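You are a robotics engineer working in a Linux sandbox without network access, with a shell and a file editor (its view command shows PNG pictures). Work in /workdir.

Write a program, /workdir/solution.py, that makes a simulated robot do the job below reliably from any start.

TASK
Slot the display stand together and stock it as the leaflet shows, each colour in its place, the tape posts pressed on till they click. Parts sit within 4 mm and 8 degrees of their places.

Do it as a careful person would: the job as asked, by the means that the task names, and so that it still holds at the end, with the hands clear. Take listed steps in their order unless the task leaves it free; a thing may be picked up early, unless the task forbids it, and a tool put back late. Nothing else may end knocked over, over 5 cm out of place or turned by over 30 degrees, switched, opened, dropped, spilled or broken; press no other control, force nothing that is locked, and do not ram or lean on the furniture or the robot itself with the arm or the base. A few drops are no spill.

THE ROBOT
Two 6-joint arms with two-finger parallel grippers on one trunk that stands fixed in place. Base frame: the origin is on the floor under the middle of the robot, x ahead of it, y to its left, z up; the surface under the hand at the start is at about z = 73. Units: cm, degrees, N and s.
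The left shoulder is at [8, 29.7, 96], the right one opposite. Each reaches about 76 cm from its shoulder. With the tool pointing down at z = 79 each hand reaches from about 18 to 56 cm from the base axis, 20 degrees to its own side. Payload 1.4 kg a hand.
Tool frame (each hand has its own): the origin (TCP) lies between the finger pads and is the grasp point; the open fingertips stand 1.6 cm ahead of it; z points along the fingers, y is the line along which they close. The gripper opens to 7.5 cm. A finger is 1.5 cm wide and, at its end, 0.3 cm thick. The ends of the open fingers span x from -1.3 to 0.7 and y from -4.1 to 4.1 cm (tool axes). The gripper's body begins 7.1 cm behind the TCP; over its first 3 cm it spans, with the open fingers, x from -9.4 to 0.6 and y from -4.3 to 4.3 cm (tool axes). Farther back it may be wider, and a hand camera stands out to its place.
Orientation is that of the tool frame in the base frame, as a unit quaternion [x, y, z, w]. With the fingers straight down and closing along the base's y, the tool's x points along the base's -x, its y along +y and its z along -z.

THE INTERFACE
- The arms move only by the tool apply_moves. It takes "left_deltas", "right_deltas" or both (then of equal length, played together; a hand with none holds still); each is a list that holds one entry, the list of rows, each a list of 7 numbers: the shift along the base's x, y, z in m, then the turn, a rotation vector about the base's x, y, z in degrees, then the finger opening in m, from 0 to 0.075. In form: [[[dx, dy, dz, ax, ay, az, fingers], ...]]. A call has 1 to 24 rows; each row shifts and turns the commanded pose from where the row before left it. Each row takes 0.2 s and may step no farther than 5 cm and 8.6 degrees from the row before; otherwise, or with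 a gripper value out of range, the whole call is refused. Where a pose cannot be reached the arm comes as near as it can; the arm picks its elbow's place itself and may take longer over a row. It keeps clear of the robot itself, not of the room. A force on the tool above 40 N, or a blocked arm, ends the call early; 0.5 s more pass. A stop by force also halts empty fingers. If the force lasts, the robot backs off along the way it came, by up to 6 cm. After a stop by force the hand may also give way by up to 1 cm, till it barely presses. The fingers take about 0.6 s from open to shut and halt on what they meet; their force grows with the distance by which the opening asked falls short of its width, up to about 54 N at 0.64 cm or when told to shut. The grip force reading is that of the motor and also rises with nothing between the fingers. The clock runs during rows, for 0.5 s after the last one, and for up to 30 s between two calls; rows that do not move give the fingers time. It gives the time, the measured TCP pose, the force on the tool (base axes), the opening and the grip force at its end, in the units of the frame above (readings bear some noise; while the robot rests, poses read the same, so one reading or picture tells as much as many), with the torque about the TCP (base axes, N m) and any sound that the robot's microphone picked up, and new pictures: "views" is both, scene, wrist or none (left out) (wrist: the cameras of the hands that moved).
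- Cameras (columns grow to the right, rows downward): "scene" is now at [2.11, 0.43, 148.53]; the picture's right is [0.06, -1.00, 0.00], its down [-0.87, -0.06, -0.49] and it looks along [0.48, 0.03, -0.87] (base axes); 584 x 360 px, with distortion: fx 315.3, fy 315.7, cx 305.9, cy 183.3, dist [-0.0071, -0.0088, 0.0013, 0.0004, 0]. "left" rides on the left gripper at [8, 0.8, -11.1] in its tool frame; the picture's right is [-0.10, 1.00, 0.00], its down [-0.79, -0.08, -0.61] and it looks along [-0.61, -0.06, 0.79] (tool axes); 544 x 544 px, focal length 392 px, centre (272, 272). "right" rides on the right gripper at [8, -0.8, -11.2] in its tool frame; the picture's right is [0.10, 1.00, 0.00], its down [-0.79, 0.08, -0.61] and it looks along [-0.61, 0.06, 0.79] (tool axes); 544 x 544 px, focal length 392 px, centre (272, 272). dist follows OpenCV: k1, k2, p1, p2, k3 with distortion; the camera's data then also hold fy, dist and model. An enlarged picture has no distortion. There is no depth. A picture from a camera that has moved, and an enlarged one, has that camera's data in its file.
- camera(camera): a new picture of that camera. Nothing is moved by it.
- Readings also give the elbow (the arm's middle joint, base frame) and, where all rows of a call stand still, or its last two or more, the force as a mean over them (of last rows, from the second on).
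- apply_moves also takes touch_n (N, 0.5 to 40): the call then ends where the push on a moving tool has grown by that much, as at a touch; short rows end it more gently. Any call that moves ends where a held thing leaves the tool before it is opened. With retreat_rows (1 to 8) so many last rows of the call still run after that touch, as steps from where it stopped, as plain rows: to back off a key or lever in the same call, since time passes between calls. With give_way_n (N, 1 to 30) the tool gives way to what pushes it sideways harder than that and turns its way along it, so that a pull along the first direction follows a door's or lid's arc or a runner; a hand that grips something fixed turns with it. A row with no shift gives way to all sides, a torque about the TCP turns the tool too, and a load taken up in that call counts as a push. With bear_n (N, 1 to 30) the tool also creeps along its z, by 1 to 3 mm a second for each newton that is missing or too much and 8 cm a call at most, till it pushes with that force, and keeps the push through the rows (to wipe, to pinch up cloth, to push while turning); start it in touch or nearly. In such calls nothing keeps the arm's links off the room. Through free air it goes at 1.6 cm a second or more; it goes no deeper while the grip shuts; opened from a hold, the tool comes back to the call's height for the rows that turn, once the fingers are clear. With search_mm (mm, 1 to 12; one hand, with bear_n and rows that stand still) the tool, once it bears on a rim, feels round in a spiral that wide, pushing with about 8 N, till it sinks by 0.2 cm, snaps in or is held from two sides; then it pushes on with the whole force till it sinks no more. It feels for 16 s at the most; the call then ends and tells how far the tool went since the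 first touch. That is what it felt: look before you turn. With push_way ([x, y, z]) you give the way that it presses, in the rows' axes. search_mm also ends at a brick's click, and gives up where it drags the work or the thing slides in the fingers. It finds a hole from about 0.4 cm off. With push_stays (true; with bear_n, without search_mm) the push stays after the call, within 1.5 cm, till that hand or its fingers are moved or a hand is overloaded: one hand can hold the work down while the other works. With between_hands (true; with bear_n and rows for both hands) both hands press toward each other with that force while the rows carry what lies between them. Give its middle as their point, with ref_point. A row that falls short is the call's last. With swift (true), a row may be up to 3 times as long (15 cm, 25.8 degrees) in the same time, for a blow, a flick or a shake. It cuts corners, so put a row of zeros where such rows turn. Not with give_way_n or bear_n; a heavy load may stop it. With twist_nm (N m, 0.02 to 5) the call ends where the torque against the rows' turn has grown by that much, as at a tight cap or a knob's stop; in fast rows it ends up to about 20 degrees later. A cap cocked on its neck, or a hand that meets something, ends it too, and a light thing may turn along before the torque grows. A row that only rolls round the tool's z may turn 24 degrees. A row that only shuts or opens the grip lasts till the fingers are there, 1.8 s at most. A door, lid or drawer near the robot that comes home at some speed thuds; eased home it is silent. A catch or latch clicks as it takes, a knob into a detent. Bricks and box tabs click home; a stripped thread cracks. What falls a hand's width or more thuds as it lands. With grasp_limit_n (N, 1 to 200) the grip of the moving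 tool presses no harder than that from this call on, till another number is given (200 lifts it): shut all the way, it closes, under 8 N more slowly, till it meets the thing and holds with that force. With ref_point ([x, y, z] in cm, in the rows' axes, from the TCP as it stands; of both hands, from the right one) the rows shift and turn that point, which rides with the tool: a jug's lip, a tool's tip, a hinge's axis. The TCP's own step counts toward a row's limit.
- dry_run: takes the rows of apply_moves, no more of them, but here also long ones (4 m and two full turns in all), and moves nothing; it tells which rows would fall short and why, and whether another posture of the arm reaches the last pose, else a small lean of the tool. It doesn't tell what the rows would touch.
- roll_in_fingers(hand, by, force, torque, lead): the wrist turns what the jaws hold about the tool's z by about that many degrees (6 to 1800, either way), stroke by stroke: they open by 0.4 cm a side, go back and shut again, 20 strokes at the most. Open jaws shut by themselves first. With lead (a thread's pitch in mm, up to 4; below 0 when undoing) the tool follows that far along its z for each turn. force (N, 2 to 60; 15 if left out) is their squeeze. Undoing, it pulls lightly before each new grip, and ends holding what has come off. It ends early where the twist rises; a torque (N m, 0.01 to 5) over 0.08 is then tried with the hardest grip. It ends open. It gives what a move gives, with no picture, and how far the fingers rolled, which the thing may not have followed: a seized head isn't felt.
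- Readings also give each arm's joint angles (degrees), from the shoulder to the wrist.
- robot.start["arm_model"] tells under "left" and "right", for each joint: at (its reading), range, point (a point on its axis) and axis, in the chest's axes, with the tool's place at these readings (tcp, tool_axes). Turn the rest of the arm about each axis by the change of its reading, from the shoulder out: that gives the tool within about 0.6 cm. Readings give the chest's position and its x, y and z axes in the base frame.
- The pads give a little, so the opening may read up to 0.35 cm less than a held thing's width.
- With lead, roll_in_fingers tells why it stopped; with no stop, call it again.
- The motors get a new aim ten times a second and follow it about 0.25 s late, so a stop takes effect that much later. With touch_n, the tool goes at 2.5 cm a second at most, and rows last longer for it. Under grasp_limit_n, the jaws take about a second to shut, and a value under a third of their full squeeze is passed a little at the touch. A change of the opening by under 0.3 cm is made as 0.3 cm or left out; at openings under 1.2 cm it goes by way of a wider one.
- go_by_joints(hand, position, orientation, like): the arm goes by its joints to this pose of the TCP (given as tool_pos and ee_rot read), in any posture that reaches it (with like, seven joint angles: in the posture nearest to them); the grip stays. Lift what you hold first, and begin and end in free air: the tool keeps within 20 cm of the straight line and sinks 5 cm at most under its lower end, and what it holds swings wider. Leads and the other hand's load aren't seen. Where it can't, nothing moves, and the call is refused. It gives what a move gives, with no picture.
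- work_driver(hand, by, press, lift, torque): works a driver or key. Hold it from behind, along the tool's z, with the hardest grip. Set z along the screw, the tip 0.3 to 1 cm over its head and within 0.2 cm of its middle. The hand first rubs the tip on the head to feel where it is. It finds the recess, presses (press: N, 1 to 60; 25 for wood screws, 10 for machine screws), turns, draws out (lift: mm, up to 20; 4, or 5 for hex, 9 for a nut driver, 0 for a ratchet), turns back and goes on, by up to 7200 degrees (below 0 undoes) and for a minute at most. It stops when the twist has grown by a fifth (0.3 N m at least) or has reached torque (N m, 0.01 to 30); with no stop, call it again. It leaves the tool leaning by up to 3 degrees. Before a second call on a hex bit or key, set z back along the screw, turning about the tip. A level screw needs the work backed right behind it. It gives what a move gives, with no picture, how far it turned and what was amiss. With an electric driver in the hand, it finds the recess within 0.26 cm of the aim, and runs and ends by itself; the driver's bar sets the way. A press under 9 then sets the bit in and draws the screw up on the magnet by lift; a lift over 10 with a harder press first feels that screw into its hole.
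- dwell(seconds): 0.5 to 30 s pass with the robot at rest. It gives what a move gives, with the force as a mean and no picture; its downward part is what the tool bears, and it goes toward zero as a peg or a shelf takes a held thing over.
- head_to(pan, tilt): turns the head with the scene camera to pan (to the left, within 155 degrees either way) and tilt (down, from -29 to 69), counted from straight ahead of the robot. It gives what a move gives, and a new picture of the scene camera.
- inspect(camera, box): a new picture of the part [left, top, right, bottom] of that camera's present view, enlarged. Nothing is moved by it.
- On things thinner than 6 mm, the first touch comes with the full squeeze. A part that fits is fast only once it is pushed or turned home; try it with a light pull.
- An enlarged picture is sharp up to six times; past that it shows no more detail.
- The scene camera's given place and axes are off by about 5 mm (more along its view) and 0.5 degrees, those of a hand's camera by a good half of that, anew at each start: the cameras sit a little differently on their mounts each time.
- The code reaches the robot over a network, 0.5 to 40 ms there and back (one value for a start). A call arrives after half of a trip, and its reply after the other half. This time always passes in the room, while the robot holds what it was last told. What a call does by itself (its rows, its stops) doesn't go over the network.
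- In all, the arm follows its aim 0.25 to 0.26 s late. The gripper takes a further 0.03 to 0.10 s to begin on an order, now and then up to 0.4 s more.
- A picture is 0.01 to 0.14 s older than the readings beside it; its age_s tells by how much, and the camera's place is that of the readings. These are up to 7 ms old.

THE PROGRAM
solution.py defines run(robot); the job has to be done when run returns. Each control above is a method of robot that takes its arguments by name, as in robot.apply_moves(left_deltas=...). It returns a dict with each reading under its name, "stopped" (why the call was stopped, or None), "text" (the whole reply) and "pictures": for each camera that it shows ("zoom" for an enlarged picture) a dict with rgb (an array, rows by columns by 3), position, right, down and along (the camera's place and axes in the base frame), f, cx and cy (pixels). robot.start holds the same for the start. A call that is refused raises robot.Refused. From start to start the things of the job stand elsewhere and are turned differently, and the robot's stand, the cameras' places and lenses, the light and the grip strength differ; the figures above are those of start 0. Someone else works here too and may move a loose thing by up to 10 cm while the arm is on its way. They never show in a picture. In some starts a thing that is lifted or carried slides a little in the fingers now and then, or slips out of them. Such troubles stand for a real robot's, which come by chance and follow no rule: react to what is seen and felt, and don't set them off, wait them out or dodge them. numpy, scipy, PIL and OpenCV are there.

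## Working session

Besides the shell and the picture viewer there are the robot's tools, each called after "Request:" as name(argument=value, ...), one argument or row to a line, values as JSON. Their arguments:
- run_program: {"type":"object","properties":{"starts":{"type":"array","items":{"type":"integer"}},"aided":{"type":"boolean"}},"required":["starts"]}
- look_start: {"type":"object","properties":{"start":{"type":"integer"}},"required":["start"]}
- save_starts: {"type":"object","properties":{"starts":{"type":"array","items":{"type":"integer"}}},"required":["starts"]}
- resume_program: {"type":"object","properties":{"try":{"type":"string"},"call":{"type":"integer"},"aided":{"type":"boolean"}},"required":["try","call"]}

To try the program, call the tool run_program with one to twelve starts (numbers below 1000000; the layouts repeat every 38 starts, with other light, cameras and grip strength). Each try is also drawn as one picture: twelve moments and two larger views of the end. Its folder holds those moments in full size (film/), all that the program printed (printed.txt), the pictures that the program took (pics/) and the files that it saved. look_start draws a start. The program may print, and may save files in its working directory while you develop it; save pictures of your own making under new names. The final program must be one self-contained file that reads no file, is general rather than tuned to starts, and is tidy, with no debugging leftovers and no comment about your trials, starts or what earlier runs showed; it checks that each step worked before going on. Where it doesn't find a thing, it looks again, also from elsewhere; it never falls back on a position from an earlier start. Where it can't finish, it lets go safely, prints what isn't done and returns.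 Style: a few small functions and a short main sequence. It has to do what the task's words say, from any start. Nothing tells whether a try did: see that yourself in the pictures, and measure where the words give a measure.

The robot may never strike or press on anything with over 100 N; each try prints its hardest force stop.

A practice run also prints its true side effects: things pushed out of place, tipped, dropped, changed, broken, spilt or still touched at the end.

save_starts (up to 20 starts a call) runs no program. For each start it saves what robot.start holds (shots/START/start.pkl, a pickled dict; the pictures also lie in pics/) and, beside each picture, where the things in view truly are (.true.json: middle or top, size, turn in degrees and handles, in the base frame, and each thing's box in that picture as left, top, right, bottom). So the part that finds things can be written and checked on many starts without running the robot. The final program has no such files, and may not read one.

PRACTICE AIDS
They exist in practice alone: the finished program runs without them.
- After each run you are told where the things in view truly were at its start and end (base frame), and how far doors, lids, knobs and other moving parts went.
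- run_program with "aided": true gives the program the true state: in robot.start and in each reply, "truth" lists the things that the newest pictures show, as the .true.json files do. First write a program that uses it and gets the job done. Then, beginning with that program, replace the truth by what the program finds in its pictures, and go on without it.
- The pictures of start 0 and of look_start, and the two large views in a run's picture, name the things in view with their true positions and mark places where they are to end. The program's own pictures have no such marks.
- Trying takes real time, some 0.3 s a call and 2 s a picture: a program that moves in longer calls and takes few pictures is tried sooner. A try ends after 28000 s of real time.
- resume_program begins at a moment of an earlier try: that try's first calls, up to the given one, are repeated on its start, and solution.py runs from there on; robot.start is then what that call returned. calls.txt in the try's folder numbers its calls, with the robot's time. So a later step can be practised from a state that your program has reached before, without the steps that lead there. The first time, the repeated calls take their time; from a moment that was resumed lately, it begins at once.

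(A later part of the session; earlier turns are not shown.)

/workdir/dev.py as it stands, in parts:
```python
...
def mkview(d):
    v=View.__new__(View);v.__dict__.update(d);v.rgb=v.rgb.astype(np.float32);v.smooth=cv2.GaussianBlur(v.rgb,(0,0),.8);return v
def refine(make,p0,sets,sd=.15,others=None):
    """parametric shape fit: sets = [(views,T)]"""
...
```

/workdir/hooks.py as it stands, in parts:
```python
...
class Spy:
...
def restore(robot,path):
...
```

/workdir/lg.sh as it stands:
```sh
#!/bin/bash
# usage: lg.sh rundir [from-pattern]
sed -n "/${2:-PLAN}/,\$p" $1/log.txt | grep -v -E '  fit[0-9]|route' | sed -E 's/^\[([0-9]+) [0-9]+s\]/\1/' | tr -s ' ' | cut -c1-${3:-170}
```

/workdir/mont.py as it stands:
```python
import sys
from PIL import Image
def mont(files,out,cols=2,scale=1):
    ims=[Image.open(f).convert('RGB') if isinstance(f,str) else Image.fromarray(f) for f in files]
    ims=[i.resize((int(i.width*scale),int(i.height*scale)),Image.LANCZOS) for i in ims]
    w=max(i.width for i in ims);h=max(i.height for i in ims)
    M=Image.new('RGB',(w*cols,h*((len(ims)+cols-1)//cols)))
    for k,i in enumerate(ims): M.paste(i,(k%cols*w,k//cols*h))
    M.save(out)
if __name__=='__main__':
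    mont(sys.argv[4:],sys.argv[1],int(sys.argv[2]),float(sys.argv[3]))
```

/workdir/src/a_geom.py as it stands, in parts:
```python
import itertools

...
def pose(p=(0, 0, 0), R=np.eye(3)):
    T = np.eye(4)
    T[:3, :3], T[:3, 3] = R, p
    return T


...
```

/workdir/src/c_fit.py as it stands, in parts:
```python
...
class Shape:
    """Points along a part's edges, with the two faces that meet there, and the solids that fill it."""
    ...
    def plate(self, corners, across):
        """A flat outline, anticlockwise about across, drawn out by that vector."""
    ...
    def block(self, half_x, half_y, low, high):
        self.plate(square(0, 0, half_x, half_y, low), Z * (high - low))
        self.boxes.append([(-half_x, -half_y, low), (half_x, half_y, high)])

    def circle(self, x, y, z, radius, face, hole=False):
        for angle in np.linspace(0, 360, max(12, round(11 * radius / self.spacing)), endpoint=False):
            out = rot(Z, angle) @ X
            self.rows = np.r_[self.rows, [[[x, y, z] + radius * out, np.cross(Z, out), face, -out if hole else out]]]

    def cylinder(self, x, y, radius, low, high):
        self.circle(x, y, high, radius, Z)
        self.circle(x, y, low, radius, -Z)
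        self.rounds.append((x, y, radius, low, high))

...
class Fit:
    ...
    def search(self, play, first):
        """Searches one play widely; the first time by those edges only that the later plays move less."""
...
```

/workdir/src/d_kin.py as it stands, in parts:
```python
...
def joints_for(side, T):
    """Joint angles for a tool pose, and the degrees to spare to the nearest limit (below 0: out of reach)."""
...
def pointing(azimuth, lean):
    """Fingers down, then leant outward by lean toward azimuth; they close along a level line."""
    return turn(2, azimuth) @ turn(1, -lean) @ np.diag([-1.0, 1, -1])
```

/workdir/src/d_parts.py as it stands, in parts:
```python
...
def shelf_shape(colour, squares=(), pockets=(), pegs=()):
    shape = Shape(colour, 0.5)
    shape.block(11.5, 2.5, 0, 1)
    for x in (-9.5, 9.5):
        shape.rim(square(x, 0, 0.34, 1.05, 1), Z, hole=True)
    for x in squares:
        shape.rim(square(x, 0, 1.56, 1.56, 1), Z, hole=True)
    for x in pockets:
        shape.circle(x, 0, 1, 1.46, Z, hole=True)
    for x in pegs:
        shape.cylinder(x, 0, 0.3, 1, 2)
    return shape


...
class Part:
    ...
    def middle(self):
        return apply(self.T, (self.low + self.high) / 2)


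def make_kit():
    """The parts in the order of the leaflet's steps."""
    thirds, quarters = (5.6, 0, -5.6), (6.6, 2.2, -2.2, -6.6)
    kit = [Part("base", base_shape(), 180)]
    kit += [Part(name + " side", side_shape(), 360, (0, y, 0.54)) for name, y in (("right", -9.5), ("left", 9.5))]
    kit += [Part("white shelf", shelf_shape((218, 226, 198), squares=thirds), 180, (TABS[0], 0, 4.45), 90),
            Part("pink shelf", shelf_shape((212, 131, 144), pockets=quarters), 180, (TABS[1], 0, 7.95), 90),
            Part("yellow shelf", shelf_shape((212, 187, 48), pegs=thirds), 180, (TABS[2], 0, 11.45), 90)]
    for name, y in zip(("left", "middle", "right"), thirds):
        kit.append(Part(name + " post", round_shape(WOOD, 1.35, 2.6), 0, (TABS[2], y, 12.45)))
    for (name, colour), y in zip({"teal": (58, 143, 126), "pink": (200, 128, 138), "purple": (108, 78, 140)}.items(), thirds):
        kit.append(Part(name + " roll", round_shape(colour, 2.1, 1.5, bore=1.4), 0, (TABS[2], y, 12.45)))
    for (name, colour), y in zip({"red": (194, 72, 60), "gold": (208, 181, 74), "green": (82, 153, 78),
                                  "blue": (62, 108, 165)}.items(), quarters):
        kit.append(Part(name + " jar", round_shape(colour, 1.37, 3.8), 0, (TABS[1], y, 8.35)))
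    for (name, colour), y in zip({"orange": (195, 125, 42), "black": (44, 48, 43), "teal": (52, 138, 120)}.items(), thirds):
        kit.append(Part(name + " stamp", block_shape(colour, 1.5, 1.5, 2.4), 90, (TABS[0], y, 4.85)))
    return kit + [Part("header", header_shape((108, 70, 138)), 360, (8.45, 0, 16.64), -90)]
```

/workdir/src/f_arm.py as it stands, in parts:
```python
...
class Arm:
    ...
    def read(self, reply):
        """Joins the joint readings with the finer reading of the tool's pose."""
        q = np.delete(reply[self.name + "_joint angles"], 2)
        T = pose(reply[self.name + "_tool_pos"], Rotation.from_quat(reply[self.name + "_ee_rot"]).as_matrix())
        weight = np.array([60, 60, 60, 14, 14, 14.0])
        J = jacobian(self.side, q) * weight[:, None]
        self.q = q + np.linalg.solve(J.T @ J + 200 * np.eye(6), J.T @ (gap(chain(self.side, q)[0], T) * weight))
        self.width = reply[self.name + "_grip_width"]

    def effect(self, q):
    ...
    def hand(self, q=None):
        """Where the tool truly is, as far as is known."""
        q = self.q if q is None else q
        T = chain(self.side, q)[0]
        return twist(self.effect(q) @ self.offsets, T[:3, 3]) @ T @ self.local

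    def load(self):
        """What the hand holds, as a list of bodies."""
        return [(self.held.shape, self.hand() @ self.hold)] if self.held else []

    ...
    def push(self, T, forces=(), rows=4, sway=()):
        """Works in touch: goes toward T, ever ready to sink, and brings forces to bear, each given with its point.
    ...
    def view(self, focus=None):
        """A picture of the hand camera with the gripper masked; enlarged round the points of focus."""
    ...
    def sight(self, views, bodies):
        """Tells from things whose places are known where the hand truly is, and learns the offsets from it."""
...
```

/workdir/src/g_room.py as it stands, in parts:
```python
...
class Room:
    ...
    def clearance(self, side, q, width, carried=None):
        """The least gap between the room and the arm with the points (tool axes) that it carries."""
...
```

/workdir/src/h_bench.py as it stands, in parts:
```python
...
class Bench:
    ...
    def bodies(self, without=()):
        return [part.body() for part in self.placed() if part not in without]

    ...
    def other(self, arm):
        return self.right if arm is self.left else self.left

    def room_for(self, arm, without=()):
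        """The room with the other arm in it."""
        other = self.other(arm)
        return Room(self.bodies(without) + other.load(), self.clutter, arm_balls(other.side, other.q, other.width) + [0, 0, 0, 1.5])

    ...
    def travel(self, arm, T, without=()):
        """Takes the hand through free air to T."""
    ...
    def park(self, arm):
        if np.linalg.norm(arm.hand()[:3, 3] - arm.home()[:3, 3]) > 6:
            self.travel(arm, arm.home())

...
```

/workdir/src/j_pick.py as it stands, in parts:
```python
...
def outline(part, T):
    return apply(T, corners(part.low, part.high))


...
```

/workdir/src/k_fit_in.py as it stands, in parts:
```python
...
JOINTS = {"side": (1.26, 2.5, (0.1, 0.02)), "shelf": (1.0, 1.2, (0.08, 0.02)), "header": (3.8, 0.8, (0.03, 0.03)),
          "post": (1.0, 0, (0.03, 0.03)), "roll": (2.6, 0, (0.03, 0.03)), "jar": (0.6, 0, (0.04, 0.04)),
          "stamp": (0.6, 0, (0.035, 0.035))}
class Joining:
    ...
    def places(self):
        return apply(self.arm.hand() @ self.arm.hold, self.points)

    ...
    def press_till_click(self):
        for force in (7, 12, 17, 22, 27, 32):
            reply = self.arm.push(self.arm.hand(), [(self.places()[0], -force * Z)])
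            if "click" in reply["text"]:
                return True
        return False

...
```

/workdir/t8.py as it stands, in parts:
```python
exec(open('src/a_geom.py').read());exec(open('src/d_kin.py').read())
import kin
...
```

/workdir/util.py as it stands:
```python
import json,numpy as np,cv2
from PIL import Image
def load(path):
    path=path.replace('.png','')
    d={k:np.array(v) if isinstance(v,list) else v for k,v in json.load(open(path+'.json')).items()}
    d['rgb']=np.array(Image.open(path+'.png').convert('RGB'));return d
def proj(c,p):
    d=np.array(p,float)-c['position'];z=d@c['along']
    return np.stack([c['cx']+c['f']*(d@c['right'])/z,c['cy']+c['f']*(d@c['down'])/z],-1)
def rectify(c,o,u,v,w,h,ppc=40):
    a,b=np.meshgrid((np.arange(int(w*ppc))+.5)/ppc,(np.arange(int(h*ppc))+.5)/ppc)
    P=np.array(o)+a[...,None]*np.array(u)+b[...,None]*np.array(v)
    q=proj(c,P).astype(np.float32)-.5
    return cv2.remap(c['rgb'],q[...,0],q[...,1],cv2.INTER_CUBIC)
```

```bash
cd /workdir; ./lg.sh runs/031_start22 | head -60; grep -E "^[0-9]+ apply|left_tool_pos|left_wrist_force|left_ee_rot" runs/031_start22/text.txt | tail -24 | cut -c1-100
```

```text
202 PLAN yellow shelf left 0.3140710697226268 45.0
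202 > pick yellow shelf
219 width 4.89
219 > fit_in left
227 < gauge 2 #3 m0.85 [[0.25, 0.51, 2.95], [0.17, 0.48, 2.46]] rot [1.51 0.51 0.18] left side[-0. 0.35] right side[0. 0.24]
230 < aim 2 [[0.22, -0.07, 1.5], [0.1, -0.1, 1.91]]
232 < gauge 2 #4 m0.86 [[0.03, -0.11, 1.57], [0.15, -0.05, 1.9]] rot [-1.03 0. 0.4 ] left side[ 0.01 -0.22] right side[-0.01 0.11]
239 < aim 7 [[0.13, 0.0, 1.43], [0.1, 0.07, 1.83]]
242 < gauge 2 #5 m0.82 [[-0.04, 0.01, 0.64], [-0.06, 0.05, 0.91]] rot [-0.8 0.8 0.18] left side[-0.01 -0.63] right side[-0.01 -0.33]
243 < bear_down 1 F=0.0 [[0.06, 0.13, -0.22], [0.1, 0.17, 0.09]]
245 < gauge 2 #6 m0.85 [[-0.03, -0.01, -0.02], [0.01, 0.04, -0.01]] rot [-0.08 0.25 0.03] left side[ 0.04 -0.2 ] right side[-0.04 -0.25]
248 > let_go left
251 CHECKPOINT 251
251 PLAN left post left 0.48100403434237915 35.0
251 > pick left post
260 width 2.62
260 > fit_in left
266 < gauge 2 #9 m0.84 [[-0.04, -0.2, 3.1]] rot [ 0.22 0.65 -0.09] yellow shelf[0.01 0.03]
269 < aim 2 [[0.05, 0.12, 1.45]]
271 < gauge 2 #10 m0.86 [[-0.01, 0.21, 1.38]] rot [ 0.12 0.46 -0.15] yellow shelf[0.02 0.02]
276 < aim 5 [[0.09, 0.01, 1.42]]
279 < gauge 2 #11 m0.87 [[-0.04, 0.03, 0.58]] rot [ 0.05 0.56 -0.12] yellow shelf[0.06 0. ]
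280 < bear_down 1 F=0.0 [[-0.05, -0.09, -0.04]]
282 < gauge 2 #12 m0.85 [[0.04, 0.01, 0.09]] rot [-0.19 0.32 -0.33] yellow shelf[-0.12 -0.02]
285 SOUND heard: snap
286 STOP apply_moves stopped in row 5 (left hand): the arm was blocked; the commanded pose is now the measured one
286 ! fit_in Trouble stopped in row 5 (left hand): the arm was blocked; the commanded pose is now the measured one
277 apply_moves {'left_deltas': [[[-0.0009, 0.0004, -0.0022, -0.5652, 0.3143, 0.1864, 0.0], [-0.0005
left_tool_pos: [50.27, 10.47, 88.46]
left_ee_rot: [0.226, 0.925, -0.089, 0.293]
left_wrist_force: [-5.1, 2.6, 0.1]
280 apply_moves {'left_deltas': [[[-0.0063, 0.0026, -0.0126, -0.2217, 1.2169, 0.2442, 0.0], [-0.0037
left_tool_pos: [50.24, 10.37, 87.84]
left_ee_rot: [0.226, 0.923, -0.092, 0.296]
left_wrist_force: [1.5, 0.1, 9.0]
283 apply_moves {'left_deltas': [[[-0.004, 0.001, -0.0018, 0.0937, 1.2835, -0.1602, 0.0], [-0.0039, 
left_tool_pos: [50.23, 10.38, 87.77]
left_ee_rot: [0.226, 0.924, -0.092, 0.295]
left_wrist_force: [-3.2, 0.5, 10.5]
284 apply_moves {'left_deltas': [[[-0.006, 0.0028, -0.0062, 0.6579, 1.4823, -0.0169, 0.0], [-0.0058,
left_tool_pos: [50.14, 10.38, 87.59]
left_ee_rot: [0.227, 0.924, -0.092, 0.293]
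left_wrist_force: [-1.4, -0.5, 15.1]
285 apply_moves {'left_deltas': [[[-0.0068, 0.0027, -0.0062, 0.7547, 1.5458, -0.0131, 0.0], [-0.0061
left_tool_pos: [49.81, 10.5, 87.19]
left_ee_rot: [0.228, 0.926, -0.091, 0.287]
left_wrist_force: [-0.7, 0.8, 19.7]
286 apply_moves {'left_deltas': [[[-0.0088, 0.0038, -0.006, 0.8156, 1.6798, -0.1064, 0.0], [-0.0062,
left_tool_pos: [50.29, 10.32, 87.8]
left_ee_rot: [0.227, 0.922, -0.093, 0.299]
left_wrist_force: [-1.0, 0.3, 4.9]
```

```bash
cd /workdir; grep -A3 -B22 "heard: snap" runs/031_start22/text.txt | grep -v right_ | cut -c1-200 | tail -14; python3 mont.py /tmp/a.png 1 1 runs/031_start22/fit/010.jpg runs/031_start22/fit/012.jpg
```

```text
left_wrist_force: [-0.7, 0.8, 19.7]
left_moment: [0.05, -0.11, -0.02]
left_grip_width: 2.62
left_finger_force: 56.4
left_joint angles: [22.6, 28.5, 0.0, 98.1, 18.6, 85.0, -3.5]
left_elbow: [19.49, 24.4, 119.19]
left joints allow a turn about the tool's z of: [120.0, -120.0]
chest position: [-0.03, -0.0, 95.99]
chest axes: [[1.0, 0.0, 0.0004], [0.0, 1.0, 0.0001], [-0.0004, -0.0001, 1.0]]
head pan, tilt: [0.0, 56.1]
heard: snap
286 apply_moves {'left_deltas': [[[-0.0088, 0.0038, -0.006, 0.8156, 1.6798, -0.1064, 0.0], [-0.0062, 0.0028, -0.0038, 0.6541, 1.3669, 0.003, 0.0], [-0.0062, 0.0028, -0.0036, 0.6542, 1.3669, 0.0009, 0.
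 clock: 480.7
left_tool_pos: [50.29, 10.32, 87.8]
```

View /tmp/a.png

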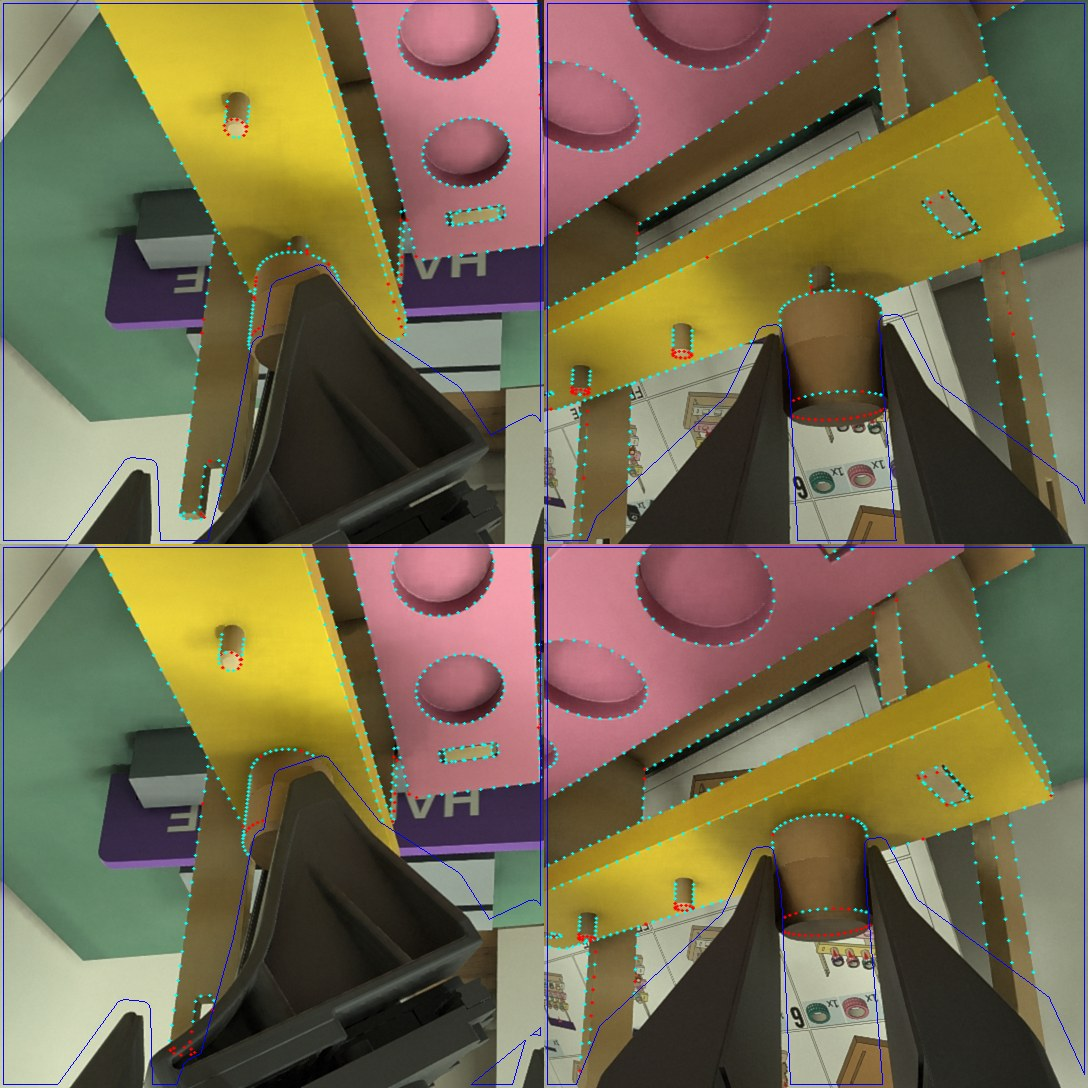

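```bash
cd /workdir; sed -i 's/if "click" in reply\["text"\]:/if "snap" in reply["text"] or "click" in reply["text"]:/; s/for force in (7, 12, 17, 22, 27, 32):/for force in range(7, 35, 3):/' src/k_fit_in.py; sed -i 's/round_shape(WOOD, 1.35, 2.6)/round_shape(WOOD, 1.35, 2.8)/; s/shape.cylinder(x, 0, 0.3, 1, 2)/shape.cylinder(x, 0, 0.3, 1, 1.9)/' src/d_parts.py;  sed -i 's/"post": (1.0, 0,/"post": (0.9, 0,/; s/"roll": (2.6, 0,/"roll": (2.8, 0,/' src/k_fit_in.py; echo /workdir/runs/031_start22/ck251.pkl > RESUME
```

```text
(no output)
```

Request:
resume_program(
  try="031_start22",
  call=251,
)

```text
start 22: the program crashed; ended at 569 s after 83 calls; force stops 0; side effects: fs post1 is still touched; picture: runs/032_start22/film.png
truly, at the start (base frame, cm): stand base middle [46.5, 4.5, 73.9], turned -90.0 degrees; stepped side middle [55.7, 32.4, 83.5], turned -96.0 degrees; stepped side middle [55.2, 27.4, 83.5], turned -96.0 degrees; header sign middle [54.2, 22.5, 76.4], turned -6.0 degrees; stand shelf middle [46.2, -21.0, 73.5], turned 0.0 degrees; stand shelf middle [46.0, -28.7, 73.5], turned -4.0 degrees; stand shelf middle [44.9, -13.0, 74.0], turned 2.0 degrees; washi tape roll middle [29.4, -18.5, 73.7], turned 8.0 degrees; flower stamp middle [28.7, 5.8, 74.2], turned -146.0 degrees; washi tape roll middle [25.7, -33.5, 73.7], turned -145.0 degrees; flower stamp middle [25.9, 32.2, 74.2], turned 21.0 degrees; washi tape roll middle [23.4, -8.3, 73.7], turned 138.0 degrees; flower stamp middle [27.9, 24.8, 74.2], turned 130.0 degrees; glitter jar middle [32.3, 18.3, 74.9], turned -28.0 degrees; glitter jar middle [35.2, 23.4, 74.9], turned 103.0 degrees; glitter jar middle [30.5, -1.7, 74.9], turned -176.0 degrees
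truly, at the end (base frame, cm): stand base middle [46.5, 4.5, 73.9], turned -90.0 degrees; stepped side middle [47.1, 13.5, 83.5], turned -90.0 degrees; stepped side middle [47.1, -5.5, 83.5], turned -90.0 degrees; header sign middle [54.2, 22.5, 76.4], turned -5.0 degrees; stand shelf middle [40.6, 4.3, 78.0], turned 90.0 degrees; stand shelf middle [45.9, 4.1, 81.5], turned 90.0 degrees; stand shelf middle [51.2, 3.9, 85.5], turned -90.0 degrees; washi tape roll middle [29.4, -18.5, 73.7], turned 8.0 degrees; flower stamp middle [28.7, 5.8, 74.2], turned -146.0 degrees; washi tape roll middle [25.7, -33.5, 73.7], turned -145.0 degrees; flower stamp middle [25.9, 32.2, 74.2], turned 21.0 degrees; washi tape roll middle [23.4, -8.3, 73.7], turned 138.0 degrees; flower stamp middle [27.9, 24.8, 74.2], turned 130.0 degrees; glitter jar middle [32.3, 18.3, 74.9], turned -28.0 degrees; glitter jar middle [35.2, 23.4, 74.9], turned 103.0 degrees; glitter jar middle [30.5, -1.7, 74.9], turned -176.0 degrees
Traceback (most recent call last):
  File "solution.py", line 15, in run
    fit_in(b,a);b.park(b.other(a));let_go(b,a);part.seated=True
    ~~~~~~^^^^^
  File "hooks", line 38, in g
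  File "/workdir/src/k_fit_in.py", line 162, in fit_in
    if joining.work_in():
       ~~~~~~~~~~~~~~~^^
  File "/workdir/src/k_fit_in.py", line 142, in work_in
    return self.press_till_click()
           ~~~~~~~~~~~~~~~~~~~~~^^
  File "/workdir/src/k_fit_in.py", line 130, in press_till_click
    reply = self.arm.push(self.arm.hand(), [(self.places()[0], -force * Z)])
  File "/workdir/src/f_arm.py", line 124, in push
    return self.play(np.clip([q + lag + self.bend(q, load) for q, load in steps], LOWEST, HIGHEST))
           ~~~~~~~~~^^^^^^^^^^^^^^^^^^^^^^^^^^^^^^^^^^^^^^^^^^^^^^^^^^^^^^^^^^^^^^^^^^^^^^^^^^^^^^^
  File "/workdir/src/f_arm.py", line 94, in play
    self.after(reply)
    ~~~~~~~~~~^^^^^^^
  File "/workdir/src/f_arm.py", line 101, in after
    raise Trouble(reply["stopped"] or "out of reach")
<run_path>.Trouble: stopped in row 5 (left hand): the arm was blocked; the commanded pose is now the measured one
```

```bash
cd /workdir; ./lg.sh runs/032_start22 | head -60; cat > pr.py <<'E'
import sys,re
# compact list of readings: pr.py run side first last
t=open(sys.argv[1]+'/text.txt').read();side=sys.argv[2];a,b=int(sys.argv[3]),int(sys.argv[4])
for blk in re.split(r'\n(?=\d+ [a-z_]+ \{)',t):
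    n=int(blk.split()[0])
    if a<=n<=b and blk.split()[1] in('apply_moves','dwell') and side in blk[:40]:
        g=lambda k:(re.search(side+'_'+k+r': (.*)',blk) or [0,''])[1]
        print(n,g('tool_pos'),g('wrist_force'),g('grip_width'),g('joint angles'),*re.findall(r'heard.*|stopped in.{30}',blk))
E
python3 pr.py runs/032_start22 left 278 292;python3 pr.py runs/032_start22 left 322 340
```

```text
254 PLAN left post left 0.48100403434237915 35.0
254 > pick left post
264 width 2.62
264 > fit_in left
270 < gauge 2 #3 m0.87 [[0.5, -0.2, 2.83]] rot [ 1.54 1.13 -0.24] yellow shelf[ 0.01 -0. ]
273 < aim 2 [[0.03, 0.05, 1.42]]
275 < gauge 2 #4 m0.91 [[-0.05, 0.09, 1.36]] rot [ 0.9 -0.35 -0.19] yellow shelf[ 0.02 -0.04]
278 < aim 3 [[0.09, -0.01, 1.4]]
281 < gauge 2 #5 m0.90 [[-0.08, 0.04, 0.29]] rot [0.53 1.27 0.12] yellow shelf[0.08 0.01]
282 < bear_down 1 F=0.0 [[-0.03, -0.33, -0.09]]
284 < gauge 2 #6 m0.83 [[-0.1, -0.18, 0.08]] rot [-1.74 -0.03 -0.38] yellow shelf[-0.5 0.36]
287 SOUND heard: snap
289 > let_go left
292 CHECKPOINT 292
292 PLAN middle post left 0.46999199826201155 35.0
292 > pick middle post
301 width 2.6
301 > fit_in left
307 < gauge 2 #9 m0.88 [[0.32, -0.76, 2.66]] rot [ 1.74 1.64 -0.63] yellow shelf[-0.02 0.13]
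310 < aim 2 [[0.05, 0.09, 1.32]]
312 < gauge 2 #10 m0.89 [[0.01, 0.16, 1.4]] rot [ 0.18 -0.06 0.11] yellow shelf[-0.01 -0.04]
323 < aim 11 [[0.09, -0.06, 1.37]]
326 < gauge 2 #11 m0.89 [[-0.1, 0.06, 0.61]] rot [ 0.92 0.52 -0.1 ] yellow shelf[ 0.02 -0.04]
327 < bear_down 1 F=0.0 [[0.01, -0.27, -0.03]]
329 < gauge 2 #12 m0.87 [[0.01, 0.04, 0.1]] rot [-0.35 -0.6 -0.94] yellow shelf[-0.49 -0.02]
334 STOP apply_moves stopped in row 5 (left hand): the arm was blocked; the commanded pose is now the measured one
334 SOUND heard: snap
334 ! fit_in Trouble stopped in row 5 (left hand): the arm was blocked; the commanded pose is now the measured one
278 [50.1, 10.61, 89.05] [-7.2, 3.5, -1.3] 2.62 [21.8, 25.8, 0.0, 98.9, 17.7, 83.8, -2.5]
279 [49.94, 10.64, 87.97] [-4.6, 2.5, 0.5] 2.62 [21.8, 27.2, 0.0, 98.9, 17.7, 83.8, -2.5]
282 [49.96, 10.32, 87.56] [1.7, -1.8, 10.3] 2.6 [22.0, 27.0, 0.0, 100.8, 14.5, 83.2, -2.5]
285 [49.95, 10.28, 87.47] [0.9, -0.9, 11.2] 2.6 [22.0, 27.1, 0.0, 101.0, 14.3, 83.0, -2.5]
286 [49.9, 10.25, 87.39] [-0.9, 0.3, 14.2] 2.6 [22.1, 27.1, 0.0, 101.1, 14.1, 83.0, -2.6]
287 [49.75, 10.31, 87.15] [-0.3, 0.5, 17.0] 2.6 [22.1, 27.2, 0.0, 101.4, 14.1, 83.0, -2.8] heard: snap
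290 [50.0, 10.03, 87.55] [-0.1, 1.1, 7.2] 2.6 [22.2, 27.0, 0.0, 101.4, 13.3, 82.9, -2.8]
291 [50.01, 10.08, 87.33] [-0.4, 0.7, 2.9] 3.51 [22.1, 27.2, 0.0, 101.4, 13.4, 82.8, -2.8]
292 [50.03, 10.11, 91.08] [-0.2, -0.5, -4.1] 3.51 [22.1, 24.2, 0.0, 96.9, 20.6, 82.8, -2.8]
322 [49.95, 4.97, 89.16] [-7.7, 5.6, -1.1] 2.58 [28.7, 30.6, 0.0, 91.2, 20.6, 87.8, 2.9]
323 [50.03, 4.93, 89.22] [-7.6, 5.3, -1.0] 2.58 [28.7, 30.6, 0.0, 91.2, 20.4, 88.0, 2.8]
324 [49.89, 5.06, 88.51] [-4.5, 2.4, 0.5] 2.58 [28.7, 31.5, 0.0, 91.2, 20.6, 87.9, 2.8]
327 [49.99, 4.79, 87.84] [0.7, -1.6, 8.9] 2.58 [28.5, 31.5, 0.0, 93.3, 17.0, 86.6, 2.9]
330 [49.93, 4.72, 87.7] [0.5, -0.8, 11.3] 2.58 [28.5, 31.6, 0.0, 93.5, 16.8, 86.5, 2.8]
331 [49.92, 4.71, 87.62] [1.3, -0.1, 14.4] 2.58 [28.5, 31.7, 0.0, 93.7, 16.5, 86.4, 2.8]
332 [49.81, 4.73, 87.46] [0.9, -1.2, 18.0] 2.58 [28.5, 31.7, 0.0, 94.0, 16.4, 86.3, 2.8]
333 [49.64, 4.84, 87.16] [-0.9, 0.6, 19.0] 2.58 [28.5, 31.6, 0.0, 94.6, 16.1, 86.3, 2.7]
334 [50.0, 4.63, 87.75] [-0.4, -0.2, 3.8] 2.58 [28.6, 31.3, 0.0, 94.4, 15.4, 86.3, 1.9] heard: snap stopped in row 5 (left hand): the arm wa
```

```bash
cd /workdir
python3 - <<'E'
def sub(p,a,b):
    s=open(p).read();assert a in s,(p,a);open(p,'w').write(s.replace(a,b))
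sub('src/f_arm.py','''        self.width = reply[self.name + "_grip_width"]
''','''        self.width, self.text = reply[self.name + "_grip_width"], reply["text"]
''')
sub('src/k_fit_in.py','''            reply = self.arm.push(self.arm.hand(), [(self.places()[0], -force * Z)])
            if "snap" in reply["text"] or "click" in reply["text"]:
                return True
''','''            with contextlib.suppress(Trouble):
                self.arm.push(self.arm.hand(), [(self.places()[0], -force * Z)])
            if "snap" in self.arm.text or "click" in self.arm.text:
                return True
            if not self.arm.synced:
                break
''')
sub('src/a_geom.py','import itertools','import contextlib\nimport itertools')
E
echo /workdir/runs/032_start22/ck292.pkl > RESUME
```

```text
(no output)
```

Request:
resume_program(
  try="032_start22",
  call=292,
)

```text
start 22: the program crashed; ended at 647 s after 85 calls; force stops 0; side effects: fs post2 is still touched; picture: runs/033_start22/film.png
truly, at the start (base frame, cm): stand base middle [46.5, 4.5, 73.9], turned -90.0 degrees; stepped side middle [55.7, 32.4, 83.5], turned -96.0 degrees; stepped side middle [55.2, 27.4, 83.5], turned -96.0 degrees; header sign middle [54.2, 22.5, 76.4], turned -6.0 degrees; stand shelf middle [46.2, -21.0, 73.5], turned 0.0 degrees; stand shelf middle [46.0, -28.7, 73.5], turned -4.0 degrees; stand shelf middle [44.9, -13.0, 74.0], turned 2.0 degrees; washi tape roll middle [29.4, -18.5, 73.7], turned 8.0 degrees; flower stamp middle [28.7, 5.8, 74.2], turned -146.0 degrees; washi tape roll middle [25.7, -33.5, 73.7], turned -145.0 degrees; flower stamp middle [25.9, 32.2, 74.2], turned 21.0 degrees; washi tape roll middle [23.4, -8.3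, 73.7], turned 138.0 degrees; flower stamp middle [27.9, 24.8, 74.2], turned 130.0 degrees; glitter jar middle [32.3, 18.3, 74.9], turned -28.0 degrees; glitter jar middle [35.2, 23.4, 74.9], turned 103.0 degrees; glitter jar middle [30.5, -1.7, 74.9], turned -176.0 degrees
truly, at the end (base frame, cm): stand base middle [46.5, 4.5, 73.9], turned -90.0 degrees; stepped side middle [47.2, 14.6, 83.6], turned -90.0 degrees; stepped side middle [47.1, -4.4, 83.6], turned -90.0 degrees; header sign middle [54.2, 22.5, 76.4], turned -5.0 degrees; stand shelf middle [40.5, 4.7, 78.1], turned 90.0 degrees; stand shelf middle [45.9, 5.0, 81.6], turned 90.0 degrees; stand shelf middle [51.2, 5.2, 85.5], turned -90.0 degrees; washi tape roll middle [29.4, -18.5, 73.7], turned 8.0 degrees; flower stamp middle [28.7, 5.8, 74.2], turned -146.0 degrees; washi tape roll middle [25.7, -33.5, 73.7], turned -145.0 degrees; flower stamp middle [25.9, 32.2, 74.2], turned 21.0 degrees; washi tape roll middle [23.4, -8.3, 73.7], turned 138.0 degrees; flower stamp middle [27.9, 24.8, 74.2], turned 130.0 degrees; glitter jar middle [32.3, 18.3, 74.9], turned -28.0 degrees; glitter jar middle [35.2, 23.4, 74.9], turned 103.0 degrees; glitter jar middle [30.5, -1.7, 74.9], turned -176.0 degrees
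Traceback (most recent call last):
  File "solution.py", line 15, in run
    fit_in(b,a);b.park(b.other(a));let_go(b,a);part.seated=True
    ~~~~~~^^^^^
  File "hooks", line 38, in g
  File "/workdir/src/k_fit_in.py", line 165, in fit_in
    if joining.work_in():
       ~~~~~~~~~~~~~~~^^
  File "/workdir/src/k_fit_in.py", line 143, in work_in
    before, errors = errors, self.gauge()
                             ~~~~~~~~~~^^
  File "hooks", line 54, in g
  File "/workdir/src/k_fit_in.py", line 94, in gauge
    raise Trouble(f"can't see the {part.name} over the stand")
<run_path>.Trouble: can't see the right post over the stand
```

```bash
cd /workdir; ./lg.sh runs/033_start22 | head -60; grep "fit[0-9]" runs/033_start22/log.txt | tail -3 | tr -s ' '; python3 pr.py runs/033_start22 right 360 380; cd runs/033_start22/fit; python3 /workdir/mont.py /tmp/a.png 1 0.8 $(ls *.jpg | tail -3 | head -1) $(ls *.jpg | tail -1)
```

```text
295 PLAN middle post left 0.46999199826201155 35.0
295 > pick middle post
306 width 2.56
306 > fit_in left
312 < gauge 2 #3 m0.82 [[-0.1, -0.79, 2.58]] rot [ 2.24 1.03 -0.64] yellow shelf[-0.25 0.11]
315 < aim 2 [[0.18, -0.04, 1.49]]
317 < gauge 2 #4 m0.80 [[0.13, 0.0, 1.56]] rot [0.73 0.1 0.11] yellow shelf[-0.13 0.1 ]
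326 < aim 9 [[0.09, -0.06, 1.5]]
329 < gauge 2 #5 m0.89 [[-0.05, 0.03, 0.69]] rot [ 0.37 1.35 -0.38] yellow shelf[ 0.03 -0.07]
330 < bear_down 1 F=0.0 [[0.02, -0.36, 0.07]]
332 < gauge 2 #6 m0.84 [[-0.01, 0.04, 0.1]] rot [-0.85 0.41 -0.81] yellow shelf[-0.42 0.13]
336 SOUND heard: snap
338 > let_go left
341 CHECKPOINT 341
341 PLAN right post right 0.4589807841373814 35.0
341 > pick right post
356 width 2.6
356 > fit_in right
362 < gauge 2 #9 m0.79 [[-0.3, -0.04, 2.9]] rot [1.23 0.27 0.48] yellow shelf[ 0. -0.05]
365 < aim 2 [[0.05, 0.03, 1.36]]
367 < gauge 2 #10 m0.84 [[-0.04, -0.04, 1.31]] rot [-2.43 3.97 0.2 ] yellow shelf[-0. -0.02]
371 < aim 4 [[0.08, 0.05, 1.4]]
374 < gauge 2 #11 m0.84 [[0.05, 0.01, 0.91]] rot [-0.82 0.14 0.37] yellow shelf[0.05 0.03]
375 < bear_down 1 F=0.0 [[0.18, 0.68, 0.83]]
377 ! fit_in Trouble can't see the right post over the stand
[374 161s] fit11 gauge 0.5s m=0.84 m0=0.81 n=782 [ 0.02 -0.16 0.48 0.45 -0.21 0.1 ] [-0.09 0.01 -0.01 -0.42 -0. -0.12] [ 0.04 -0.01 0. -0.78 -0. -0.02] [0. 0. 0. 0. 0. 0.] [-0.09 0.03 -0.01 0.11 -0.16 -0.17] [-0.09 0.05 -0.01 0.03 -0.49 0.04] [-0.12 -0.05 -0.33 -0.69 -0.48 0.25] [-0.04 -0.01 0.02 -0.55 -0.1 0.01]
[377 165s] fit12 gauge 0.5s m=0.76 m0=0.37 n=795 [-0.19 -0.19 0.45 0.48 -1. -0.07] [-0. -0. 0.01 -3.54 -0.01 0.15] [ 0.06 -0. 0. -3.51 -0.01 0. ] [0. 0. 0. 0. 0. 0.] [ 0.02 0.42 0.01 0.11 -0.19 -0.17] [ 0.08 0.65 0.01 -0.09 -0.99 0. ] [-0.02 -0.08 -0.3 -0.26 -0.57 0.35] [ 0.24 0.37 -0.06 -0.72 -0.01 0.44]
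[377 165s] fit13 gauge 0.5s m=0.76 m0=0.37 n=795 [-0.2 -0.21 0.45 0.49 -1.03 -0.06] [ 0. -0. 0.01 -3.5 -0.01 0.16] [ 0.06 -0. 0. -3.45 -0.01 0. ] [0. 0. 0. 0. 0. 0.] [ 0.02 0.42 0.02 0.12 -0.2 -0.16] [ 0.08 0.63 0.02 -0.07 -0.97 0.03] [-0.01 -0.09 -0.3 -0.24 -0.54 0.36] [ 0.24 0.35 -0.06 -1.18 -0.4 0.39]
363 [50.67, -0.81, 90.55] [-5.4, -3.5, 0.2] 2.6 [33.9, 35.9, 0.0, 79.5, 26.9, 92.9, 1.6]
364 [50.66, -0.87, 89.84] [-7.9, -4.1, -1.2] 2.6 [33.8, 36.6, 0.0, 79.8, 26.5, 92.8, 1.8]
365 [50.55, -0.99, 89.5] [-7.7, -3.9, -0.7] 2.6 [33.8, 36.6, 0.0, 80.5, 26.1, 92.8, 1.5]
368 [50.42, -1.06, 89.55] [-8.4, -4.4, -2.4] 2.6 [33.9, 32.9, 0.0, 88.6, 16.8, 93.0, 1.5]
369 [50.4, -1.08, 89.52] [-6.6, -4.8, -0.5] 2.6 [33.9, 33.0, 0.0, 88.6, 16.9, 93.1, 1.7]
370 [50.54, -0.99, 89.6] [-8.0, -5.4, -0.7] 2.6 [33.9, 33.5, 0.0, 87.5, 17.9, 93.2, 1.6]
371 [50.49, -1.0, 89.58] [-7.5, -5.0, -0.6] 2.6 [34.0, 33.1, 0.0, 88.3, 17.0, 93.2, 1.5]
372 [50.41, -0.96, 89.08] [-6.6, -3.8, 1.3] 2.6 [34.0, 33.7, 0.0, 88.3, 17.0, 93.1, 1.5]
375 [50.51, -0.36, 88.98] [1.2, 2.2, 11.0] 2.6 [34.2, 33.6, 0.0, 89.5, 14.2, 92.2, 1.8]
```

View /tmp/a.png

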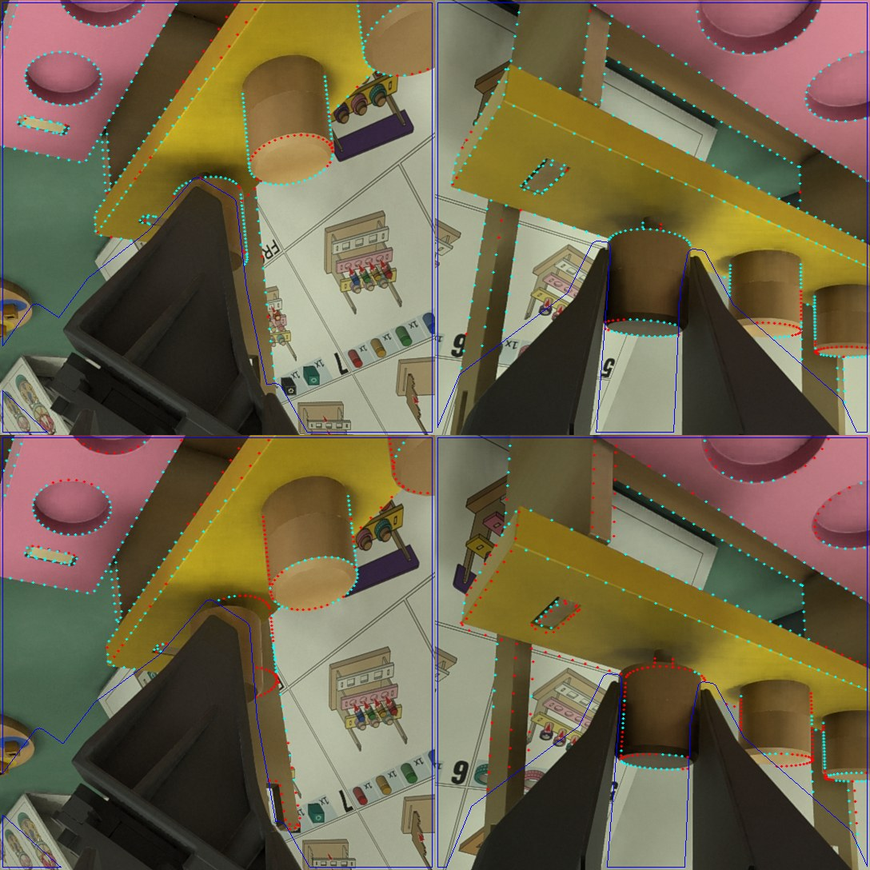

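```bash
cd /workdir; cat > t21.py <<'E'
exec(open('dev.py').read())
kit={p.name:p for p in make_kit()}
def ld(f):
    vs,name,T,pl=pickle.load(open(f,'rb'));return [mkview(v) for v in vs],name,T,pl
D=[ld(f) for f in sorted(glob.glob('runs/03[23]_start22/fit/*.pkl'))]
print([(i,d[1]) for i,d in enumerate(D)])
def oth(d,skip): return [(kit[n].shape,T) for n,T in d[3].items() if n in kit and n not in skip]+[(kit[d[1]].shape,d[2])]
def mk(n):
    def make(r,h,pr,ph,sp,w,t):
        s=Shape((212,187,48),.3);s.block(11.5,w,1-t,1)
        p=Shape(WOOD,.3)
        for k,x in enumerate((sp,0,-sp)): s.cylinder(x,0,*((r,1,1+h) if k<n else (pr,1,1+ph)))
        return s
    return make
for n,nm in enumerate(('left post','middle post','right post')):
    ds=[d for d in D if d[1]==nm][:4]
    refine(mk(n),dict(r=1.35,h=2.9,pr=.3,ph=.9,sp=5.6,w=2.5,t=1),[(d[0],d[3]['yellow shelf']) for d in ds],others=[oth(d,('yellow shelf','left post','middle post','right post')) for d in ds])
def pink(r,a,b,w,t):
    s=Shape((212,131,144),.3);s.block(11.5,w,1-t,1)
    for x in(-a,-b,b,a): s.circle(x,0,1,r,Z,hole=True)
    return s
ds=D[::3];refine(pink,dict(r=1.46,a=6.6,b=2.2,w=2.5,t=1),[(d[0],d[3]['pink shelf']) for d in ds],others=[oth(d,('pink shelf',)) for d in ds])
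def side(x0,x1,s0,s1,top,sb):
    shape = Shape(WOOD, 0.3)
    o=[(x1,1.26),(x1,top),(s1,top),(s1,sb),(s0,sb),(s0,top),(x0,top),(x0,10.91),(2.05,10.91),(2.05,7.41),(-3.25,7.41),(-3.25,3.91),(-8.5,3.91),(-8.5,1.26)]
    shape.plate([(x, 0.3, z) for x, z in o], -0.6 * Y);shape.boxes=[[(x0,-.3,1.3),(s0,.3,top)],[(s1,-.3,1.3),(x1,.3,top)],[(x0,-.3,1.3),(x1,.3,sb)]];return shape
for nm in('left side','right side'):
    ds=D[::2];refine(side,dict(x0=7.33,x1=9.6,s0=8.1,s1=8.8,top=19.9,sb=17.9),[(d[0],d[3][nm]) for d in ds],others=[oth(d,(nm,)) for d in ds])
E
python3 t21.py
```

```text
[(0, 'left post'), (1, 'left post'), (2, 'left post'), (3, 'left post'), (4, 'middle post'), (5, 'middle post'), (6, 'middle post'), (7, 'middle post'), (8, 'middle post'), (9, 'middle post'), (10, 'middle post'), (11, 'middle post'), (12, 'right post'), (13, 'right post'), (14, 'right post'), (15, 'right post'), (16, 'right post')]
r=1.350(0.150) h=2.900(0.150) pr=0.300(0.002) ph=0.928(0.007) sp=5.602(0.006) w=2.500(0.002) t=0.964(0.002) rms 0.36144036 1670
r=1.392(0.014) h=2.752(0.007) pr=0.296(0.003) ph=0.918(0.008) sp=5.629(0.008) w=2.493(0.002) t=0.977(0.002) rms 0.401266 1726
r=1.371(0.002) h=2.769(0.005) pr=0.299(0.005) ph=0.975(0.017) sp=5.592(0.004) w=2.481(0.003) t=0.972(0.002) rms 0.6098091 2200
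r=1.463(0.001) a=6.596(0.003) b=2.203(0.002) w=2.514(0.002) t=0.954(0.018) rms 0.2623291 1849
x0=7.361(0.009) x1=9.618(0.006) s0=8.143(0.014) s1=8.849(0.010) top=19.877(0.015) sb=17.891(0.015) rms 0.3902161 807
x0=7.402(0.011) x1=9.639(0.010) s0=8.183(0.028) s1=8.800(0.150) top=19.872(0.018) sb=17.900(0.150) rms 0.45363575 1155
```

```bash
cd /workdir; cat > t22.py <<'E'
exec(open('dev.py').read())
vs,name,T,pl=pickle.load(open('runs/033_start22/fit/011.pkl','rb'))
a=vs[0]['rgb'][40:280,260:480];b=vs[1]['rgb'][230:470,180:400];c=vs[1]['rgb'][260:500,324:544]
Image.fromarray(cv2.resize((np.hstack([a,b,c])*1.3).clip(0,255).astype(np.uint8),None,fx=2,fy=2,interpolation=cv2.INTER_CUBIC)).save('/tmp/a.png')
E
python3 t22.py
```

```text
(no output)
```

View /tmp/a.png

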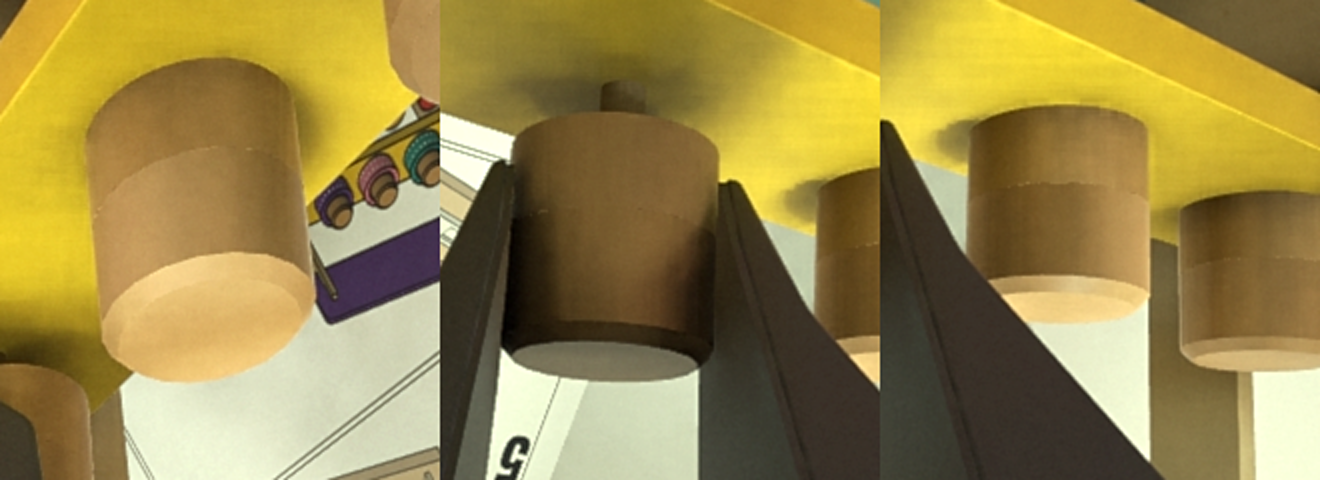

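```bash
cd /workdir; cp solution.py sol_chain.py; ls runs/029_start22/*.pkl; cat > solution.py <<'E'
exec(compile(open('/workdir/hooks.py').read(),'hooks','exec'))
def run(robot):
    b=restore(Spy(robot),'/workdir/runs/029_start22/ck34.pkl');out=[]
    for part in [b.kit[i] for i in (9,10,11,12,13,14,15,16,17,18,19)]:
        a=b.left if part.T[1,3]>0 else b.right;b.park(b.other(a));n=0
        for slope,az in itertools.product((62,45,30),(0,-40,40,-70,70)):
            R=pointing(az,slope-20);eye=part.middle()-(17 if part.kind!='header' else 27)*pointing(az,slope)[:,2];T=pose(eye-R@a.mount[:3,3],R)
            q,sp=joints_for(a.side,T)
            if n<2 and sp>3 and b.room_for(a).clearance(a.side,q,7.5)>1.5:
                try: b.travel(a,T)
                except Trouble: continue
                a.sight([a.view()],b.bodies());v=a.view(outline(part,part.T));n+=1
                out.append((part.name,part.T,{k:(x.clip(0,255).astype(np.uint8) if k=='rgb' else x) for k,x in v.__dict__.items() if k!='smooth'},slope,az))
    pickle.dump(out,open('close.pkl','wb'))
E
```

```text
runs/029_start22/ck122.pkl
runs/029_start22/ck34.pkl
runs/029_start22/ck79.pkl
```

Request:
resume_program(
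  try="029_start22",
  call=34,
)

```text
start 22: the program ran to its end; ended at 205 s after 95 calls; force stops 0; side effects: none; picture: runs/034_start22/film.png
truly, at the start (base frame, cm): stand base middle [46.5, 4.5, 73.9], turned -90.0 degrees; stepped side middle [55.7, 32.4, 83.5], turned -96.0 degrees; stepped side middle [55.2, 27.4, 83.5], turned -96.0 degrees; header sign middle [54.2, 22.5, 76.4], turned -6.0 degrees; stand shelf middle [46.2, -21.0, 73.5], turned 0.0 degrees; stand shelf middle [46.0, -28.7, 73.5], turned -4.0 degrees; stand shelf middle [44.9, -13.0, 74.0], turned 2.0 degrees; washi tape roll middle [29.4, -18.5, 73.7], turned 8.0 degrees; flower stamp middle [28.7, 5.8, 74.2], turned -146.0 degrees; washi tape roll middle [25.7, -33.5, 73.7], turned -145.0 degrees; flower stamp middle [25.9, 32.2, 74.2], turned 21.0 degrees; washi tape roll middle [23.4, -8.3, 73.7], turned 138.0 degrees; flower stamp middle [27.9, 24.8, 74.2], turned 130.0 degrees; glitter jar middle [32.3, 18.3, 74.9], turned -28.0 degrees; glitter jar middle [35.2, 23.4, 74.9], turned 103.0 degrees; glitter jar middle [30.5, -1.7, 74.9], turned -176.0 degrees
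truly, at the end (base frame, cm): stand base middle [46.5, 4.5, 73.9], turned -90.0 degrees; stepped side middle [55.7, 32.4, 83.5], turned -96.0 degrees; stepped side middle [55.2, 27.4, 83.5], turned -96.0 degrees; header sign middle [54.2, 22.5, 76.4], turned -6.0 degrees; stand shelf middle [46.2, -21.0, 73.5], turned 0.0 degrees; stand shelf middle [46.0, -28.7, 73.5], turned -4.0 degrees; stand shelf middle [44.9, -13.0, 74.0], turned 2.0 degrees; washi tape roll middle [29.4, -18.5, 73.7], turned 8.0 degrees; flower stamp middle [28.7, 5.8, 74.2], turned -146.0 degrees; washi tape roll middle [25.7, -33.5, 73.7], turned -145.0 degrees; flower stamp middle [25.9, 32.2, 74.2], turned 21.0 degrees; washi tape roll middle [23.4, -8.3, 73.7], turned 138.0 degrees; flower stamp middle [27.9, 24.8, 74.2], turned 130.0 degrees; glitter jar middle [32.3, 18.3, 74.9], turned -28.0 degrees; glitter jar middle [35.2, 23.4, 74.9], turned 103.0 degrees; glitter jar middle [30.5, -1.7, 74.9], turned -176.0 degrees
```

```bash
cd /workdir; cat > t23.py <<'E'
exec(open('dev.py').read())
D=pickle.load(open('runs/034_start22/close.pkl','rb'));print([(d[0],d[3],d[4]) for d in D])
ims=[cv2.resize(d[2]['rgb'][::-1,::-1][40:-40,40:-40],(220,220),interpolation=cv2.INTER_AREA) for d in D];ims+=[0*ims[0]]*(-len(ims)%6)
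Image.fromarray(np.vstack([np.hstack(ims[i:i+6]) for i in range(0,len(ims),6)])).save('/tmp/a.png')
E
python3 t23.py
```

```text
[('teal roll', 45, -70), ('teal roll', 45, 70), ('pink roll', 30, 0), ('pink roll', 30, 40), ('purple roll', 30, 0), ('purple roll', 30, -40), ('red jar', 62, -70), ('red jar', 45, -40), ('gold jar', 62, 40), ('gold jar', 62, -70), ('green jar', 62, 70), ('green jar', 45, -40), ('blue jar', 45, -70), ('blue jar', 30, 0), ('orange stamp', 62, -70), ('orange stamp', 45, -70), ('black stamp', 30, 0), ('black stamp', 30, -40), ('teal stamp', 62, 70), ('teal stamp', 45, -70), ('header', 62, 0), ('header', 62, -40)]
```

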